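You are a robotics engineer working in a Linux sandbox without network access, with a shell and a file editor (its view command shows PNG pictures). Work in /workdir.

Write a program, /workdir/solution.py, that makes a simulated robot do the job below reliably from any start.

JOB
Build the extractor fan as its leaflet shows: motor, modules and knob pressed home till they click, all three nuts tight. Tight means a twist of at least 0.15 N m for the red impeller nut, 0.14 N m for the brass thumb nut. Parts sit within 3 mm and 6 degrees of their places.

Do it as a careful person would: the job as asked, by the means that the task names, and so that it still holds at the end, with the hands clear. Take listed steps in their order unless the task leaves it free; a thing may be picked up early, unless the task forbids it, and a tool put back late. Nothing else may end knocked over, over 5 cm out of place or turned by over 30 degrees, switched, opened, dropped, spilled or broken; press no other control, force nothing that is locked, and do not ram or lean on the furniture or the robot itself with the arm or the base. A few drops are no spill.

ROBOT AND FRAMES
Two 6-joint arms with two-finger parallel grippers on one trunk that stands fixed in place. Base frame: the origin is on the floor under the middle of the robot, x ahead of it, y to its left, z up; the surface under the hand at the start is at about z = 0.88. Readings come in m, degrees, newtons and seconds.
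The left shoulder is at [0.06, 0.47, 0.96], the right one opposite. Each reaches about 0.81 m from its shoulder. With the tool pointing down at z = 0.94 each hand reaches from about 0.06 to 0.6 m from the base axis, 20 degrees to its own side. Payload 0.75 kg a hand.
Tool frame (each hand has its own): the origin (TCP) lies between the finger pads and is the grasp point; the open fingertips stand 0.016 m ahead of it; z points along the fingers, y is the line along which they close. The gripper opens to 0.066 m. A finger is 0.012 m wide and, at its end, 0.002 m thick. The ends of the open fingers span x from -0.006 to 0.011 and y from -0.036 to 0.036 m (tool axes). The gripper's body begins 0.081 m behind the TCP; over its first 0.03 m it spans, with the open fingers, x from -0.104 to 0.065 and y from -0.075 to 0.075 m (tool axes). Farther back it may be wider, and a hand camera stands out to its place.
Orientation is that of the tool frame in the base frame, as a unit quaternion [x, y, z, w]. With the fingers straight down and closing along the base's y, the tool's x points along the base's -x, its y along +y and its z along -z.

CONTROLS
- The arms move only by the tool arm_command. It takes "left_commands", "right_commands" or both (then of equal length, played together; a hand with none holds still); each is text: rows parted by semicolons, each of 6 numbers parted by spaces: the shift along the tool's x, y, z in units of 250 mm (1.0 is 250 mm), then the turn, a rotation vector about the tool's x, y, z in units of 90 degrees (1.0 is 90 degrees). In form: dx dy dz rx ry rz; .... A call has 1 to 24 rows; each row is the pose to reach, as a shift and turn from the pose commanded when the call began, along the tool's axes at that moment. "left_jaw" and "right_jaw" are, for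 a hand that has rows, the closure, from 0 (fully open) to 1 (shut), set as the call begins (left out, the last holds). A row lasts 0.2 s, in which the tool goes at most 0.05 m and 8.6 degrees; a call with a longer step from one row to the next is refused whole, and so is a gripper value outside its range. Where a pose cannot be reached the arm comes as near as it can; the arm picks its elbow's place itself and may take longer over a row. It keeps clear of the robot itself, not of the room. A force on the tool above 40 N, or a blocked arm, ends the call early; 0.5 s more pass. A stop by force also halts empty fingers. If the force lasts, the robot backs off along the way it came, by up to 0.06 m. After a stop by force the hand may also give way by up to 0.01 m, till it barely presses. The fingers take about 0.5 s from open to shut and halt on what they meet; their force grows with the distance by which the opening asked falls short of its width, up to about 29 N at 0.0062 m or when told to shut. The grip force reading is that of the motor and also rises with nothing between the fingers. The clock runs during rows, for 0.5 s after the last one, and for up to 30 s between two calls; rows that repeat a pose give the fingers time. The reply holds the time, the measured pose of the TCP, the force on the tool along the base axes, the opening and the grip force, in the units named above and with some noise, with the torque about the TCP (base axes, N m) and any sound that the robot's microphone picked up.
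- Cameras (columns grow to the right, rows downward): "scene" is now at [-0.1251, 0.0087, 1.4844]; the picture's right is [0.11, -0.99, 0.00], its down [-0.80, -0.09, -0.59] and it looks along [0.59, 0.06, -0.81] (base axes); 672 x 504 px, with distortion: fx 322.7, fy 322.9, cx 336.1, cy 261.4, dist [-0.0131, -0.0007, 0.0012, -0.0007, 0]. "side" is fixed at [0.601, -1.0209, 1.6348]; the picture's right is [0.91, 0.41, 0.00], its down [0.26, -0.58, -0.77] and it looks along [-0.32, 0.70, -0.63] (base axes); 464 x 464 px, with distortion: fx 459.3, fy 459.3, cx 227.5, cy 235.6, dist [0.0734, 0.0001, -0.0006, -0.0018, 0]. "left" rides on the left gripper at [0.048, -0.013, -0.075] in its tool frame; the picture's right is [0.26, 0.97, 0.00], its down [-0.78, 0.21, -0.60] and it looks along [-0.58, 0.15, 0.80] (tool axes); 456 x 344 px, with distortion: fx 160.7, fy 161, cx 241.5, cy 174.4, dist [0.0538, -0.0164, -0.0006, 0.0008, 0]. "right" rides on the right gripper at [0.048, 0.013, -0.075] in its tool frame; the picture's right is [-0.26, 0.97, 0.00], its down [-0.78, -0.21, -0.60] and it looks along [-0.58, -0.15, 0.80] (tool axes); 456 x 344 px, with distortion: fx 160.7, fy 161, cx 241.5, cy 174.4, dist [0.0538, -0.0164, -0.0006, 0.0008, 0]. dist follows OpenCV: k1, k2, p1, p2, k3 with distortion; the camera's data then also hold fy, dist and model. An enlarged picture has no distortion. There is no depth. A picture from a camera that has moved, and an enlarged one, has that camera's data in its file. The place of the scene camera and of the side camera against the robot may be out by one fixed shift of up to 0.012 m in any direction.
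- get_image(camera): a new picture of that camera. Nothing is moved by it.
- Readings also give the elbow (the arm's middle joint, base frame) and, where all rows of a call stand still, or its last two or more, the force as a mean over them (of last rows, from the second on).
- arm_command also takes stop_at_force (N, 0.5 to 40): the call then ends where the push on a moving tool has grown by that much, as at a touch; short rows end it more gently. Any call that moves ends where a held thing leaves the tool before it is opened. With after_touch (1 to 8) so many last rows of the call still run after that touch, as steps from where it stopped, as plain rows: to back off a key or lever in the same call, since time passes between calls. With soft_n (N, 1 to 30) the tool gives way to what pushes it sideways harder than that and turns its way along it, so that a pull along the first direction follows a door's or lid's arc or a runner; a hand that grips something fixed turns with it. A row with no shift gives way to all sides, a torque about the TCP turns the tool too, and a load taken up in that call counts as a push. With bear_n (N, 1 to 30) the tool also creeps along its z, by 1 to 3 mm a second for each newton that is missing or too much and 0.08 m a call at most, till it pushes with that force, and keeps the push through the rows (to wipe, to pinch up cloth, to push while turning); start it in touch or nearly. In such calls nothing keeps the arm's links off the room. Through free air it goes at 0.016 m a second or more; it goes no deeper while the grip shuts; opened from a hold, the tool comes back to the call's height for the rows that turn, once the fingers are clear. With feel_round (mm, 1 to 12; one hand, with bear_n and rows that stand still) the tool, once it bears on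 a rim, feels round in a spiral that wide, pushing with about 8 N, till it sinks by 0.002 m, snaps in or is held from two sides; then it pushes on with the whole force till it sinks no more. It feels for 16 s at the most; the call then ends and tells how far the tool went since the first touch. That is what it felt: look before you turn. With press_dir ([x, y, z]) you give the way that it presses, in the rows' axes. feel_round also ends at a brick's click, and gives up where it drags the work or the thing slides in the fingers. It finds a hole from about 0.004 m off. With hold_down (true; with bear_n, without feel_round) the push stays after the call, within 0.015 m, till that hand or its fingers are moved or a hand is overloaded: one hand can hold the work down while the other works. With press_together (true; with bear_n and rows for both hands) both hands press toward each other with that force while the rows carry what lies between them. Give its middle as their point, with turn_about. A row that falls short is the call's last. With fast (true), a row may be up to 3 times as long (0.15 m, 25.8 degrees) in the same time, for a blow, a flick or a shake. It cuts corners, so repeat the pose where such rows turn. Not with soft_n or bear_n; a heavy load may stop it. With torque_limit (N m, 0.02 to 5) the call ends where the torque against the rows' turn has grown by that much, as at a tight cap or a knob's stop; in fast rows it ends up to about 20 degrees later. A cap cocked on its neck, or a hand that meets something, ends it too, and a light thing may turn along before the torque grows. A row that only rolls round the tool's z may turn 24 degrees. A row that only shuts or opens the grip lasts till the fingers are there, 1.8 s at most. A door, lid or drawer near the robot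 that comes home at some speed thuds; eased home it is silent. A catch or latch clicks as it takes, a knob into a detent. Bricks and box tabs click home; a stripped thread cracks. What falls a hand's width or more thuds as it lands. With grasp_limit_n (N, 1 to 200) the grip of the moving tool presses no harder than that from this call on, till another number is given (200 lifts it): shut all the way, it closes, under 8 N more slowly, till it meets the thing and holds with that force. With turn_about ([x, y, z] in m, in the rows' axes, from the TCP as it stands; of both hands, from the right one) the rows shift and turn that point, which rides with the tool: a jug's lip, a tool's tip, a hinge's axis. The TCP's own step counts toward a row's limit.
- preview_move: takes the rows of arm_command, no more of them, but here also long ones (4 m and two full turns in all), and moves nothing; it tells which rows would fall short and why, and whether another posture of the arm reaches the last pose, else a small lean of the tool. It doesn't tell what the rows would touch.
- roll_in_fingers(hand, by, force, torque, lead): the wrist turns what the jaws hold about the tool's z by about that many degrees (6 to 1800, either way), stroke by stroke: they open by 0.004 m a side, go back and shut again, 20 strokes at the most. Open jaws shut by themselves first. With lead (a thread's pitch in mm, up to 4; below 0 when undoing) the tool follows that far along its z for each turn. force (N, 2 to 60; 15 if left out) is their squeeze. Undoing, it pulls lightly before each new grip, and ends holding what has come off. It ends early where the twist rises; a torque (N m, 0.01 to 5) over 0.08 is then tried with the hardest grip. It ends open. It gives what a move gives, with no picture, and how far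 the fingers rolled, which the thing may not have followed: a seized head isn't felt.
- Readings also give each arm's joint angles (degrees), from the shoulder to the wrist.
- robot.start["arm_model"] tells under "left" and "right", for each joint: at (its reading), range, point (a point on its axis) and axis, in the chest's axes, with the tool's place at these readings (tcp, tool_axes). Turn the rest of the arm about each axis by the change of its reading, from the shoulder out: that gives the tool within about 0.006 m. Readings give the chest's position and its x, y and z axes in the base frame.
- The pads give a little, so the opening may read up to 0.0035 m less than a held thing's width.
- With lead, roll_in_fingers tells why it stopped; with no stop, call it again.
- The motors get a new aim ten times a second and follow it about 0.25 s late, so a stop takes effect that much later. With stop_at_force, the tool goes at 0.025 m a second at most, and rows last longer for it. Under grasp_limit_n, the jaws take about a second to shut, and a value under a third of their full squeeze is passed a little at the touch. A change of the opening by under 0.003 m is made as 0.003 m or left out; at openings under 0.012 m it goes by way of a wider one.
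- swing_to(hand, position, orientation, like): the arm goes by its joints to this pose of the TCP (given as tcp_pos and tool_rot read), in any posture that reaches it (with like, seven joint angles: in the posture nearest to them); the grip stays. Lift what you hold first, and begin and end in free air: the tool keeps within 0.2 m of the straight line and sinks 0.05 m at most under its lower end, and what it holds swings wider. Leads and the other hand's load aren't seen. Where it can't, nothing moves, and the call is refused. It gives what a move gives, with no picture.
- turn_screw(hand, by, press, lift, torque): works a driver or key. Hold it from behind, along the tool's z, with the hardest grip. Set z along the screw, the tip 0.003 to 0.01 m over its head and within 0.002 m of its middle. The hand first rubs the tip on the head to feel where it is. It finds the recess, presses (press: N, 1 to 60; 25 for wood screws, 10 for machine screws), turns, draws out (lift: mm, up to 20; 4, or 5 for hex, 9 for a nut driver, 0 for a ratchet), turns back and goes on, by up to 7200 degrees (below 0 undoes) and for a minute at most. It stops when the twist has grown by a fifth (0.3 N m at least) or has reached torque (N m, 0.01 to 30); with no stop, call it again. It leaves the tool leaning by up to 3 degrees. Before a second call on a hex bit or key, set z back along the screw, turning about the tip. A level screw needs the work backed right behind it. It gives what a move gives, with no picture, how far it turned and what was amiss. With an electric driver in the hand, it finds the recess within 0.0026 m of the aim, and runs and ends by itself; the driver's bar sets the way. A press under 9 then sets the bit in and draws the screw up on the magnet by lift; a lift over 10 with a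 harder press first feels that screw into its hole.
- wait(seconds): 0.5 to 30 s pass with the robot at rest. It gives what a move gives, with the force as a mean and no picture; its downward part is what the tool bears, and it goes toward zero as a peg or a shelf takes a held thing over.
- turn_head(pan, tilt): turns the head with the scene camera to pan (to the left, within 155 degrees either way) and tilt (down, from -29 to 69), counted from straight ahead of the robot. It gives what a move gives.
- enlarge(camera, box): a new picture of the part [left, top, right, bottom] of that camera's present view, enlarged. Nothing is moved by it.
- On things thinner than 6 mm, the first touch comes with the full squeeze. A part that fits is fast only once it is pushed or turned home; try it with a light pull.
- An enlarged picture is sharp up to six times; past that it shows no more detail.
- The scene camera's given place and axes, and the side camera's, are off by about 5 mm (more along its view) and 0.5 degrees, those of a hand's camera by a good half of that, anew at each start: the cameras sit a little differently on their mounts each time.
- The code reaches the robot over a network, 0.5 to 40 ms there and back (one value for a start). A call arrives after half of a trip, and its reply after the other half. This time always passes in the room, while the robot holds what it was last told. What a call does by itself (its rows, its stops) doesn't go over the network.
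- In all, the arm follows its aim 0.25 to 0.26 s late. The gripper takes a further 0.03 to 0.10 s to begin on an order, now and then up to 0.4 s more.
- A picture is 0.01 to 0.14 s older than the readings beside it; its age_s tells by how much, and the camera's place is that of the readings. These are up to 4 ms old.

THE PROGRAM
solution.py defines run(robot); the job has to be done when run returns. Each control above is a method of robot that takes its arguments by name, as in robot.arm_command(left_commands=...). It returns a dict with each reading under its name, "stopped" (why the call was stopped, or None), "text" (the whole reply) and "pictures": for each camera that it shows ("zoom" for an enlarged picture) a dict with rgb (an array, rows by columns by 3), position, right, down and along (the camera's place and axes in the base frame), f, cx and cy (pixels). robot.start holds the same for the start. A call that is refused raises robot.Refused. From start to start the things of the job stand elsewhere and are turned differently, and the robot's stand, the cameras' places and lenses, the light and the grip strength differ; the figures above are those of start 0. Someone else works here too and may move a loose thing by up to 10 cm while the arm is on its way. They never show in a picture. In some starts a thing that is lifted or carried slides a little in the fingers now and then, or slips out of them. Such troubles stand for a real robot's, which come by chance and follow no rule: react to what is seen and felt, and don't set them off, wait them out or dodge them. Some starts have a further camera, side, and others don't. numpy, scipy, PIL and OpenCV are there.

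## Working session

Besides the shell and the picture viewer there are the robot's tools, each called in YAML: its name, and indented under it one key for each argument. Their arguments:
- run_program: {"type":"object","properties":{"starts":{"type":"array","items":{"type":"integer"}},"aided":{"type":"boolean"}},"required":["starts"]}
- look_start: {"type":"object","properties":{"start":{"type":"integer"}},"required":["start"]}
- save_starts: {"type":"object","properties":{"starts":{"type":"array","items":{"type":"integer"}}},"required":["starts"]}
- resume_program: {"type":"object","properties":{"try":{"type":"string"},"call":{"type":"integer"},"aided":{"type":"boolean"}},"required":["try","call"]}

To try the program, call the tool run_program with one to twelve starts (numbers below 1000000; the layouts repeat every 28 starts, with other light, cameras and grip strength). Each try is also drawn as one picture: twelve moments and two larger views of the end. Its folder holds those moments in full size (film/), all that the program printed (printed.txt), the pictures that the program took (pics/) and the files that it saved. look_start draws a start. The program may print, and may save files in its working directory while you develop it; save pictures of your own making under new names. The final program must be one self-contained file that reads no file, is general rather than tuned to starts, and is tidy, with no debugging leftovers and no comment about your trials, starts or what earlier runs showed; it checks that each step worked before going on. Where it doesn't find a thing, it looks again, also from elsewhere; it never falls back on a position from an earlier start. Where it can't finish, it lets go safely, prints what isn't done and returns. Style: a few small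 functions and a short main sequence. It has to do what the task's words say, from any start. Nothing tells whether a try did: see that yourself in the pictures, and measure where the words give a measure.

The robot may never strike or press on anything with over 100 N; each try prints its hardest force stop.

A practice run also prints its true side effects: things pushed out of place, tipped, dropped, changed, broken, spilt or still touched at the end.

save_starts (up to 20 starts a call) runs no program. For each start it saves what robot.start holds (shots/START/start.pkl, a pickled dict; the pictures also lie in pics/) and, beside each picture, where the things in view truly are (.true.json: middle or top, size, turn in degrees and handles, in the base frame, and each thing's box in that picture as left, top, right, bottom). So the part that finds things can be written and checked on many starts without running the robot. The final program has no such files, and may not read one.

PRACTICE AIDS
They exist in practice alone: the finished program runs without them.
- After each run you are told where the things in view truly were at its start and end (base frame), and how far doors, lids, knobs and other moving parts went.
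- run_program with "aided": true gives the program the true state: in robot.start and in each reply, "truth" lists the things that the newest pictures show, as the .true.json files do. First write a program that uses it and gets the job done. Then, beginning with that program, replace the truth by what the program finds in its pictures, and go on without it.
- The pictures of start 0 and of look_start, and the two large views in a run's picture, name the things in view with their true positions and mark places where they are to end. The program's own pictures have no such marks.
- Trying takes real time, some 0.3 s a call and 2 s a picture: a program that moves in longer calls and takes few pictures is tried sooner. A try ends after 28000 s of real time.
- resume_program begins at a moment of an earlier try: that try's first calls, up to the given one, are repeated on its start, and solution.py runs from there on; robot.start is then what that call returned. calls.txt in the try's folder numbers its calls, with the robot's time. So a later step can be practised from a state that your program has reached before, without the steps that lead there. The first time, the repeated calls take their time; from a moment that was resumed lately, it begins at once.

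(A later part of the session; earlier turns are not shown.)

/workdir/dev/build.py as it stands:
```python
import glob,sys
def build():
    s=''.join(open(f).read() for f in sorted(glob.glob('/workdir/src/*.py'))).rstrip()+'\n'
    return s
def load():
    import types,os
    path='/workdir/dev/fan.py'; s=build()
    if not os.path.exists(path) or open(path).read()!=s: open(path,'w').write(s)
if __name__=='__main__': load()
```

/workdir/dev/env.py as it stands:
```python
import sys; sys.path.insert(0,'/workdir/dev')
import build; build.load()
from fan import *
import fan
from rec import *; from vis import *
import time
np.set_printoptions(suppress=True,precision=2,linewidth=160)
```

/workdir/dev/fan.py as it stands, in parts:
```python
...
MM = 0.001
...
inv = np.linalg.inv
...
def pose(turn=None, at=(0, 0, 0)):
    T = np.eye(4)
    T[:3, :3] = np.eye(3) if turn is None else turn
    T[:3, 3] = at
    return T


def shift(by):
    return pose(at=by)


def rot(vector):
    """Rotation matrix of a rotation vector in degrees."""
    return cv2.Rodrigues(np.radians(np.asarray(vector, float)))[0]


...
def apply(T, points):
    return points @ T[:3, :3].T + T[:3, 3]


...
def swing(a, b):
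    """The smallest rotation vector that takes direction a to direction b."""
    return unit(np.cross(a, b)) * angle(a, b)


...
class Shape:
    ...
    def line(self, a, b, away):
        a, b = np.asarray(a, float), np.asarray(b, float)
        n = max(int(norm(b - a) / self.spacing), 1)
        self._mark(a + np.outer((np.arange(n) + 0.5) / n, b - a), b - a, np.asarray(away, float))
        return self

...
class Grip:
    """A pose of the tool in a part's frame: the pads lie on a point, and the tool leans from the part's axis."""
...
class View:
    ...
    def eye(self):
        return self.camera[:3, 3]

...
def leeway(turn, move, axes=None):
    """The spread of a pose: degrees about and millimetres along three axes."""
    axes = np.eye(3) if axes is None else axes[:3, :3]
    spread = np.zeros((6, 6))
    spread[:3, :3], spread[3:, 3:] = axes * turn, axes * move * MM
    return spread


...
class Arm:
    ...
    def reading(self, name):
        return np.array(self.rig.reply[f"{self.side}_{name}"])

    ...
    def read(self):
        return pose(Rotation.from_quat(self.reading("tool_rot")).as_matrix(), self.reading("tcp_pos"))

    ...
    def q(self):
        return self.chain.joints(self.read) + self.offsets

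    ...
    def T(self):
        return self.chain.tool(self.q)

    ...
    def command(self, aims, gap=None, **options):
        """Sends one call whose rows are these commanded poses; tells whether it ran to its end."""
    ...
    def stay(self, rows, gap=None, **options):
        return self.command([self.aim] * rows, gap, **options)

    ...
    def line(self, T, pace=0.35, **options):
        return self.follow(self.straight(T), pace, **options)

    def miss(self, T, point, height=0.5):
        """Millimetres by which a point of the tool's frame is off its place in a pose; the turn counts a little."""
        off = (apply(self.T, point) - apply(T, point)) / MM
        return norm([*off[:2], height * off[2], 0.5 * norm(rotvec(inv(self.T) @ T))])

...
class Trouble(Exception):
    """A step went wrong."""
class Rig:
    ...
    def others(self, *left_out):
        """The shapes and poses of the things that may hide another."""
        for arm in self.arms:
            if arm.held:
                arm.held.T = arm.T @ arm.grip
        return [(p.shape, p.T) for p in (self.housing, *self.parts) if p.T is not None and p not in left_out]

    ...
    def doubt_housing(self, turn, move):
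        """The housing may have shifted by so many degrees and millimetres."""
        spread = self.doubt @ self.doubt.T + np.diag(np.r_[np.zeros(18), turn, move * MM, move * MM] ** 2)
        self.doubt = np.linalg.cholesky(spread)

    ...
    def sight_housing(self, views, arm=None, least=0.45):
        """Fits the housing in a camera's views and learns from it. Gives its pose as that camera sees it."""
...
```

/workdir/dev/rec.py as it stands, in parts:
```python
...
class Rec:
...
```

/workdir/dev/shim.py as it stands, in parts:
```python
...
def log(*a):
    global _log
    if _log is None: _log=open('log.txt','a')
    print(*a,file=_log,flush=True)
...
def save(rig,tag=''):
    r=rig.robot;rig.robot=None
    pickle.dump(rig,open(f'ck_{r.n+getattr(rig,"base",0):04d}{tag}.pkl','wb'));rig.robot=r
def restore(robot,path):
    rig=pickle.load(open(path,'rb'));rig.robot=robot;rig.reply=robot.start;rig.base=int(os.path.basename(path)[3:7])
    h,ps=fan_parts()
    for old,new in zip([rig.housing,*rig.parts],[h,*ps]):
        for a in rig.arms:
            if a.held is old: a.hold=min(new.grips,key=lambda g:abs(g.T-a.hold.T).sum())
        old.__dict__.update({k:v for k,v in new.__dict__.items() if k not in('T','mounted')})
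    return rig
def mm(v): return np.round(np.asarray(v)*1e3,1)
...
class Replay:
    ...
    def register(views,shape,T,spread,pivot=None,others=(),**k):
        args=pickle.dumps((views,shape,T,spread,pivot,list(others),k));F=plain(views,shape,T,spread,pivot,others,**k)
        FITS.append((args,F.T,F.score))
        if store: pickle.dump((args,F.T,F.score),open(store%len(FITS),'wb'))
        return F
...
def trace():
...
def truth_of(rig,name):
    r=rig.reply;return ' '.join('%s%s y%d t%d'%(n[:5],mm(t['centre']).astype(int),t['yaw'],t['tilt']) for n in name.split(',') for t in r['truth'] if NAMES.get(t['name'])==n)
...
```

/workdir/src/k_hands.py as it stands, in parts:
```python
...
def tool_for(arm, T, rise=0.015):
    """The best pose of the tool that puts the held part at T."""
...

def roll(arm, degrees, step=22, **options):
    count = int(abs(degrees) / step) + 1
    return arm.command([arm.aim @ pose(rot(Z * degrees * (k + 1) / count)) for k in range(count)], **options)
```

```bash
cd /workdir && cut -c1-200 runs/018_start0/log.txt | sed 's/red n//; s/motor/m/; s/housi/h/'
```

```text
down t 0.4 r 0.3 h 7.6 gap 23.5 Ft 0.9 Fr 27 Fz 6 [334  45 961] y119 t0 m[334  45 924] y-134 t0 h[334  18 934] y-90 t0 
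grip t 0.4 r 0.3 h 7.6 gap 23.0 Ft 0.1 Fr 29 Fz 6 [334  45 961] y119 t0 m[334  45 924] y-134 t0 h[334  18 934] y-90 t0 
push0 t 0.4 r 0.2 h 7.7 gap 23.0 Ft 0.8 Fr 30 Fz 6 [334  45 961] y119 t0 m[334  45 924] y-133 t0 h[334  18 934] y-90 t0 
push0 t 0.4 r 0.2 h 7.7 gap 23.0 Ft 0.0 Fr 24 Fz 4 [334  45 961] y119 t0 m[334  45 924] y-133 t0 h[334  18 934] y-90 t0 
push0 t 0.4 r 0.2 h 7.7 gap 23.0 Ft -0.1 Fr 19 Fz 2 [334  45 961] y119 t0 m[334  45 924] y-133 t0 h[334  18 934] y-90 t0 
push0 t 0.4 r 0.0 h 7.7 gap 23.0 Ft -1.1 Fr 5 Fz -5 [334  45 961] y119 t0 m[334  45 924] y-133 t0 h[334  18 934] y-90 t0 
push0 t 0.5 r 0.1 h 7.7 gap 23.0 Ft -2.1 Fr 23 Fz 2 [334  46 961] y119 t0 m[334  46 924] y-133 t0 h[334  19 934] y-90 t0 
push0 t 0.5 r 0.0 h 7.7 gap 23.0 Ft -2.0 Fr 22 Fz 3 [334  46 961] y119 t0 m[334  46 924] y-133 t0 h[334  19 934] y-90 t0 
push0 t 0.6 r 0.1 h 7.7 gap 23.0 Ft -1.4 Fr 15 Fz -1 [334  46 961] y119 t0 m[334  46 924] y-134 t0 h[334  19 934] y-90 t0 
push0 t 4.1 r -1.7 h 8.2 gap 23.0 Ft -1.2 Fr -1 Fz -4 [336  49 961] y119 t0 m[336  49 924] y-134 t0 h[335  22 934] y-91 t0 
push0 t 4.2 r -1.7 h 8.2 gap 23.0 Ft -1.5 Fr -8 Fz -8 [336  49 961] y119 t0 m[336  49 924] y-134 t0 h[335  22 934] y-91 t0 
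back t 3.6 r -1.3 h 7.8 gap 23.0 Ft 1.1 Fr -14 Fz 1 [335  48 961] y119 t0 m[336  49 924] y-134 t0 h[335  22 934] y-91 t0 
press t 4.0 r 2.4 h -0.2 gap 22.8 Ft 0.9 Fr 13 Fz 33 [336  48 960] y119 t0 m[336  48 924] y-134 t0 h[335  21 934] y-91 t0 
push8 t -1.8 r 6.1 h 2.6 gap 22.8 Ft -0.0 Fr 21 Fz 13 [333  42 963] y119 t0 m[336  48 924] y-134 t0 h[335  21 934] y-91 t0 
push8 t -1.8 r 6.3 h 2.5 gap 22.8 Ft 0.9 Fr 20 Fz 15 [333  41 963] y119 t0 m[336  47 924] y-134 t0 h[335  20 934] y-91 t0 
push8 t -1.9 r 6.4 h 2.5 gap 22.8 Ft 0.6 Fr 21 Fz 14 [333  41 963] y119 t0 m[336  47 924] y-134 t0 h[335  20 934] y-91 t0 
push8 t -1.9 r 6.5 h 2.5 gap 22.8 Ft 0.2 Fr 21 Fz 15 [333  41 963] y120 t0 m[336  47 924] y-134 t0 h[335  20 934] y-91 t0 
push8 t -1.9 r 6.5 h 2.6 gap 22.8 Ft 2.6 Fr 21 Fz 16 [333  41 963] y120 t0 m[336  47 924] y-134 t0 h[336  20 934] y-91 t0 
push8 t -1.9 r 6.6 h 2.6 gap 22.8 Ft 2.2 Fr 16 Fz 14 [333  41 963] y120 t0 m[336  47 924] y-134 t0 h[336  20 934] y-91 t0 
push8 t -2.0 r 6.8 h 2.6 gap 22.8 Ft 1.2 Fr 20 Fz 18 [333  41 963] y120 t0 m[336  47 924] y-134 t0 h[336  20 934] y-91 t0 
push8 t -2.1 r 6.8 h 2.6 gap 22.8 Ft 2.5 Fr 18 Fz 15 [333  41 963] y120 t0 m[336  47 924] y-134 t0 h[335  20 934] y-91 t0 
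push8 t -2.2 r 6.9 h 2.6 gap 22.8 Ft 2.6 Fr 21 Fz 17 [333  40 963] y120 t0 m[336  47 924] y-134 t0 h[335  20 934] y-91 t0 
back t -3.8 r 0.8 h 16.6 gap 22.8 Ft -0.8 Fr -24 Fz -7 [329  45 977] y119 t4 m[336  47 924] y-134 t0 h[335  20 934] y-91 t0 
press t -3.1 r 4.8 h -1.0 gap 22.3 Ft -0.5 Fr 13 Fz 30 [330  42 962] y123 t9 m[336  47 924] y-134 t0 h[336  20 934] y-91 t0 
push16 t 0.8 r 4.7 h -0.2 gap 22.3 Ft -1.5 Fr 15 Fz 23 [333  44 963] y122 t9 m[336  47 924] y-134 t0 h[336  20 934] y-91 t0 
push16 t 0.8 r 5.0 h -0.2 gap 22.3 Ft -1.4 Fr 13 Fz 24 [334  44 963] y122 t9 m[336  46 924] y-134 t0 h[336  19 934] y-91 t0 
push16 t 1.2 r 5.0 h -0.3 gap 22.3 Ft -2.8 Fr 14 Fz 25 [334  44 963] y122 t9 m[336  46 924] y-134 t0 h[336  19 934] y-91 t0 
push16 t 1.5 r 5.1 h -0.3 gap 22.3 Ft -2.4 Fr 11 Fz 23 [334  44 963] y122 t9 m[337  46 924] y-134 t0 h[336  19 934] y-91 t0 
push16 t 1.6 r 5.2 h -0.3 gap 22.3 Ft -2.3 Fr 14 Fz 25 [334  44 963] y122 t9 m[337  46 924] y-134 t0 h[336  19 934] y-91 t0 
push16 t 1.6 r 5.3 h -0.3 gap 22.3 Ft -3.3 Fr 6 Fz 20 [334  44 963] y122 t9 m[337  46 924] y-134 t0 h[336  19 934] y-91 t0 
push16 t 1.9 r 5.6 h -0.1 gap 22.3 Ft -4.1 Fr 12 Fz 24 [335  44 963] y122 t9 m[337  46 924] y-134 t0 h[337  19 934] y-91 t0 
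push16 t 2.0 r 5.7 h -0.1 gap 22.3 Ft -3.4 Fr 6 Fz 22 [335  44 963] y122 t9 m[337  46 924] y-134 t0 h[337  19 934] y-91 t0 
push16 t 2.2 r 5.9 h -0.1 gap 22.3 Ft -4.1 Fr 13 Fz 26 [335  44 963] y122 t9 m[337  46 924] y-134 t0 h[337  19 934] y-91 t0 
back t 4.6 r 0.5 h 25.0 gap 22.3 Ft -0.2 Fr -27 Fz -9 [335  50 988] y123 t10 m[337  46 924] y-134 t0 h[337  19 934] y-91 t0 
press t 3.8 r 5.0 h -0.2 gap 22.3 Ft -0.8 Fr 11 Fz 27 [336  46 963] y122 t10 m[337  46 924] y-134 t0 h[337  19 934] y-91 t0 
push0 t -1.8 r 2.7 h 30.2 gap 22.3 Ft 0.6 Fr -22 Fz -7 [330  45 993] y122 t9 m[337  46 924] y-134 t0 h[337  19 934] y-91 t0 
push0 t -2.5 r 2.6 h 28.3 gap 22.3 Ft 1.1 Fr -6 Fz 1 [330  44 991] y122 t9 m[337  46 924] y-134 t0 h[337  19 934] y-91 t0 
push0 t -3.0 r 2.7 h 27.1 gap 22.3 Ft 1.4 Fr -8 Fz 0 [330  44 990] y122 t9 m[337  46 924] y-134 t0 h[337  19 934] y-91 t0 
push0 t -4.0 r 1.6 h 22.8 gap 22.3 Ft 1.3 Fr -25 Fz -7 [328  44 986] y123 t9 m[337  46 924] y-134 t0 h[337  19 934] y-91 t0 
push0 t -5.0 r 1.5 h 22.9 gap 22.3 Ft 0.9 Fr -13 Fz -3 [327  44 986] y123 t9 m[337  46 924] y-134 t0 h[337  19 934] y-91 t0 
push0 t -5.6 r 2.0 h 22.8 gap 22.3 Ft 1.3 Fr -7 Fz 1 [327  43 986] y123 t9 m[337  46 924] y-134 t0 h[337  19 934] y-91 t0 
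push0 t -5.6 r 2.0 h 22.8 gap 22.3 Ft -0.3 Fr -7 Fz 2 [327  43 986] y123 t9 m[337  46 924] y-134 t0 h[337  19 934] y-91 t0 
push0 t -7.2 r 1.8 h 22.8 gap 22.3 Ft 0.2 Fr -7 Fz 2 [326  43 986] y123 t9 m[337  46 924] y-134 t0 h[337  19 934] y-91 t0 
push0 t -8.3 r 2.6 h 22.8 gap 22.3 Ft 0.4 Fr 10 Fz 7 [325  41 986] y123 t9 m[337  46 924] y-134 t0 h[337  19 934] y-91 t0 
back t -1.9 r 1.6 h 10.1 gap 22.3 Ft -1.4 Fr 6 Fz 8 [330  46 974] y123 t10 m[337  46 924] y-134 t0 h[337  19 934] y-91 t0 
press t -1.0 r 2.5 h -1.0 gap 22.2 Ft -0.8 Fr 12 Fz 35 [330  45 963] y123 t8 m[338  45 924] y-134 t0 h[337  18 934] y-91 t0 
```

```bash
cd /workdir
python3 - <<'E'
p='src/k_hands.py';s=open(p).read()
s=s[:s.index("\n\ndef roll(")]
open(p,'w').write(s)
open('src/l_nuts.py','w').write('''

# ---------------------------------------------------------------- nuts

STROKE = 150  # the wrist rolls this far either way
LIGHT_GRIP = 5


def roll(arm, degrees, step=22, about=np.eye(4), **options):
    """Turns the tool about the z of a frame that rides with it."""
    count = int(abs(degrees) / step) + 1
    turns = [about @ pose(rot(Z * degrees * (k + 1) / count)) @ inv(about) for k in range(count)]
    return arm.command([arm.aim @ turn for turn in turns], **options)


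def centre_over(arm, point):
    """Puts the tool upright on a point, without rolling it."""
    for _ in range(6):
        goal = pose(rot(swing(arm.T[:3, 2], -Z)) @ arm.T[:3, :3], point)
        if arm.miss(goal, Grip.DEPTH * MM * Z, 0.4) < 0.9:
            break
        arm.line(goal, learn=0.4)


def look_at_nut(arm, nut):
    """Finds how far down its thread the nut is."""
    rig = arm.rig
    rig.doubt_housing(1, 1.5)
    housing = rig.sight_housing([arm.view(rig.housing.corners)], arm)
    if housing is None:
        raise Trouble("the housing is not where it was")
    home = housing @ nut.home
    nut.T = shift((nut.T - home)[2, 3] * Z) @ home
    view = arm.view(nut.centre + (nut.corners - nut.centre) * 1.6)
    fit = register([view], nut.shape, nut.T, leeway(0.3, np.array([0.5, 0.5, 2])), others=rig.others(nut))
    arm.fit = fit
    if fit.score < 0.35:
        raise Trouble(f"the {nut.name} is not on its thread")
    nut.T = fit.T
    return (nut.T - home)[2, 3]


def regrip(arm, nut, grip, start, force):
    """Lets go of the nut, rolls the wrist back to start and grips again. Gives the nut's height on its thread."""
    arm.stay(3, grip.ajar + 3 * MM)
    centre_over(arm, apply(nut.T, grip.point) + Grip.DEPTH * MM * Z)
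    roll(arm, start - arm.q[5])
    height = look_at_nut(arm, nut)
    centre_over(arm, apply(nut.T, grip.point) + Grip.DEPTH * MM * Z)
    arm.stay(6, 0, grasp_limit_n=force)
    return height
''')
E
cat > solution.py <<'E'
exec(open('/workdir/dev/env.py').read())
import shim
from shim import *
def run(robot):
    robot=Rec(robot);rig=restore(robot,glob.glob('/workdir/runs/017_start0/ck_*_hover.pkl')[0]);trace()
    arm=rig.arms[0];part=arm.held;grip=arm.hold
    tool=tool_for(arm,rig.housing.T@part.home)
    def st(tag): log(tag,'%s q6 %.0f gap %.1f Fz %.0f Mz %.2f'%(mm((arm.T-tool)[:3,3]),arm.q[5],arm.gap*1e3,arm.reading('wrist_force')[2],arm.reading('moment')[2]),truth_of(rig,'red nut,motor,housing'),[l[:120] for l in rig.reply['text'].splitlines() if l.startswith(('heard','stopped'))] or '')
    arm.line(shift((part.depth-5*MM)*Z)@tool,0.05);st('down')
    arm.stay(2,0,grasp_limit_n=LIGHT_GRIP)
    for k in range(3): roll(arm,-40,8,arm.grip,torque_limit=0.1);st('start')
    part.T=arm.T@arm.grip;arm.held=None
    for k in range(10):
        h=regrip(arm,part,grip,-STROKE,LIGHT_GRIP);st('grip h=%.1f sc %.2f'%(h*1e3,arm.fit.score))
        ok=roll(arm,2*STROKE,torque_limit=0.06);st('roll')
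        if not ok: break
    h=regrip(arm,part,grip,-STROKE,200);st('grip h=%.1f'%(h*1e3))
    save(rig,'_seated')
    for k in range(10): roll(arm,8,2,bear_n=6,torque_limit=0.5);st('tight')
E
```

```text
(no output)
```

resume_program:
  try: "017_start0"
  call: 185
  aided: true

```text
start 0: the program crashed; ended at 268 s after 33 calls; force stops 0; side effects: none; picture: runs/019_start0/film.png
truly, at the start (base frame, m): fan housing middle [0.332, 0.02, 0.934], turned -90.0 degrees; grey duct ring middle [0.377, -0.155, 0.913], turned -90.0 degrees; black impeller middle [0.384, -0.284, 0.903], turned -90.0 degrees; fan cover middle [0.388, 0.356, 0.922], turned -144.0 degrees; fan motor middle [0.27, -0.125, 0.92], turned -90.0 degrees; red impeller nut middle [0.227, -0.271, 0.897], turned 6.0 degrees; blue timer module middle [0.387, 0.155, 0.931], turned -90.0 degrees; green humidity module middle [0.223, 0.236, 0.898], turned 152.0 degrees; yellow capacitor middle [0.425, 0.004, 0.899], turned 10.0 degrees; brass thumb nut middle [0.268, -0.197, 0.895], turned -107.0 degrees; brass thumb nut middle [0.224, -0.036, 0.895], turned 62.0 degrees; blue timer knob middle [0.303, -0.245, 0.896], turned -35.0 degrees; fan parts board middle [0.332, 0.01, 0.884], turned -90.0 degrees; tooth mug middle [0.494, 0.165, 0.928], turned 0.0 degrees; toothbrush middle [0.471, -0.035, 0.888], turned -92.0 degrees; toothbrush middle [0.504, -0.025, 0.888], turned -88.0 degrees
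truly, at the end (base frame, m): fan housing middle [0.312, 0.036, 0.934], turned -155.0 degrees; grey duct ring middle [0.337, 0.048, 0.917], turned -66.0 degrees; black impeller middle [0.336, 0.047, 0.931], turned 70.0 degrees; fan cover middle [0.389, 0.356, 0.922], turned -144.0 degrees; fan motor middle [0.336, 0.048, 0.924], turned 161.0 degrees; red impeller nut middle [0.336, 0.048, 0.958], turned 123.0 degrees; blue timer module middle [0.387, 0.155, 0.931], turned -90.0 degrees; green humidity module middle [0.223, 0.236, 0.898], turned 152.0 degrees; yellow capacitor middle [0.43, -0.005, 0.899], turned 19.0 degrees; brass thumb nut middle [0.268, -0.197, 0.895], turned -107.0 degrees; brass thumb nut middle [0.208, -0.035, 0.891], turned 90.0 degrees; blue timer knob middle [0.303, -0.245, 0.896], turned -35.0 degrees; fan parts board middle [0.332, 0.01, 0.884], turned -90.0 degrees; toothbrush middle [0.471, -0.035, 0.888], turned -92.0 degrees; toothbrush middle [0.504, -0.025, 0.888], turned -88.0 degrees; tooth mug middle [0.494, 0.165, 0.928], turned 0.0 degrees
Traceback (most recent call last):
  File "solution.py", line 14, in run
    h=regrip(arm,part,grip,-STROKE,LIGHT_GRIP);st('grip h=%.1f sc %.2f'%(h*1e3,arm.fit.score))
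  File "/workdir/dev/fan.py", line 1229, in regrip
    height = look_at_nut(arm, nut)
  File "/workdir/dev/fan.py", line 1212, in look_at_nut
    raise Trouble("the housing is not where it was")
fan.Trouble: the housing is not where it was
```

```bash
cd /workdir && grep -v "housing left" runs/019_start0/log.txt | cut -c1-260 | sed 's/red n//; s/motor/m/; s/housi/h/'
```

```text
down [ 0.6 -0.   7.6] q6 2 gap 23.5 Fz 7 Mz -0.02 [334  45 961] y119 t0 m[334  45 924] y-134 t0 h[334  18 934] y-90 t0 
start [-1.4  0.   7.5] q6 41 gap 23.6 Fz 6 Mz 0.04 [334  45 960] y81 t0 m[334  45 924] y-134 t0 h[334  18 934] y-90 t0 
start [-3.3  1.4  7. ] q6 80 gap 23.6 Fz 5 Mz 0.10 [334  45 960] y41 t0 m[334  45 924] y-134 t0 h[334  18 934] y-90 t0 
start [-3.6  3.2  6.9] q6 121 gap 23.6 Fz 5 Mz 0.04 [334  45 960] y1 t0 m[334  45 924] y-134 t0 h[334  18 934] y-90 t0 
grip h=7.3 sc 0.61 [-0.5  2.2  9.4] q6 -149 gap 23.6 Fz 8 Mz 0.06 [334  45 960] y1 t0 m[334  45 924] y-134 t0 h[334  18 934] y-90 t0 
roll [1.  3.3 8.5] q6 150 gap 23.6 Fz 3 Mz 0.07 [335  46 959] y62 t0 m[335  46 924] y-134 t0 h[334  19 935] y-91 t0 
grip h=6.2 sc 0.65 [0.3 4.2 9.5] q6 -150 gap 23.6 Fz 3 Mz 0.03 [335  46 959] y62 t0 m[335  46 924] y-134 t0 h[334  19 934] y-91 t0 
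roll [0.6 5.4 9.3] q6 150 gap 23.6 Fz -0 Mz 0.06 [336  48 959] y123 t0 m[336  48 924] y161 t0 h[312  36 935] y-155 t0 
```

```bash
cd /workdir; ls; ls src dev runs; wc -l src/*.py dev/*.py
```

```text
dev
mont.py
pics
runs
shots
solution.py
src
start0
dev:
__pycache__
b0.py
b1.py
build.py
bundle.py
calls.py
env.py
exp_first.py
fan.py
fric.py
m1.py
m2.py
noise.py
noise2.py
noise3.py
rec.py
shim.py
vis.py

runs:
002_start0
003_start0
004_start0
005_start0
006_start0
007_start0
007_start5
008_start0
008_start5
009_start0
009_start1
009_start8
010_start0
011_start0
012_start0
013_start0
014_start0
015_start0
016_start0
017_start0
018_start0
019_start0

src:
a_geom.py
b_shape.py
c_parts.py
d_view.py
e_kin.py
f_arm.py
g_rig.py
h_room.py
i_plan.py
k_hands.py
l_nuts.py
    74 src/a_geom.py
   142 src/b_shape.py
   151 src/c_parts.py
   207 src/d_view.py
    68 src/e_kin.py
   136 src/f_arm.py
    92 src/g_rig.py
   120 src/h_room.py
    63 src/i_plan.py
   128 src/k_hands.py
    51 src/l_nuts.py
    36 dev/b0.py
    35 dev/b1.py
     9 dev/build.py
    32 dev/bundle.py
     9 dev/calls.py
     7 dev/env.py
    21 dev/exp_first.py
  1232 dev/fan.py
    19 dev/fric.py
    42 dev/m1.py
    47 dev/m2.py
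    22 dev/noise.py
    27 dev/noise2.py
    33 dev/noise3.py
    43 dev/rec.py
   114 dev/shim.py
    20 dev/vis.py
  2980 total
```

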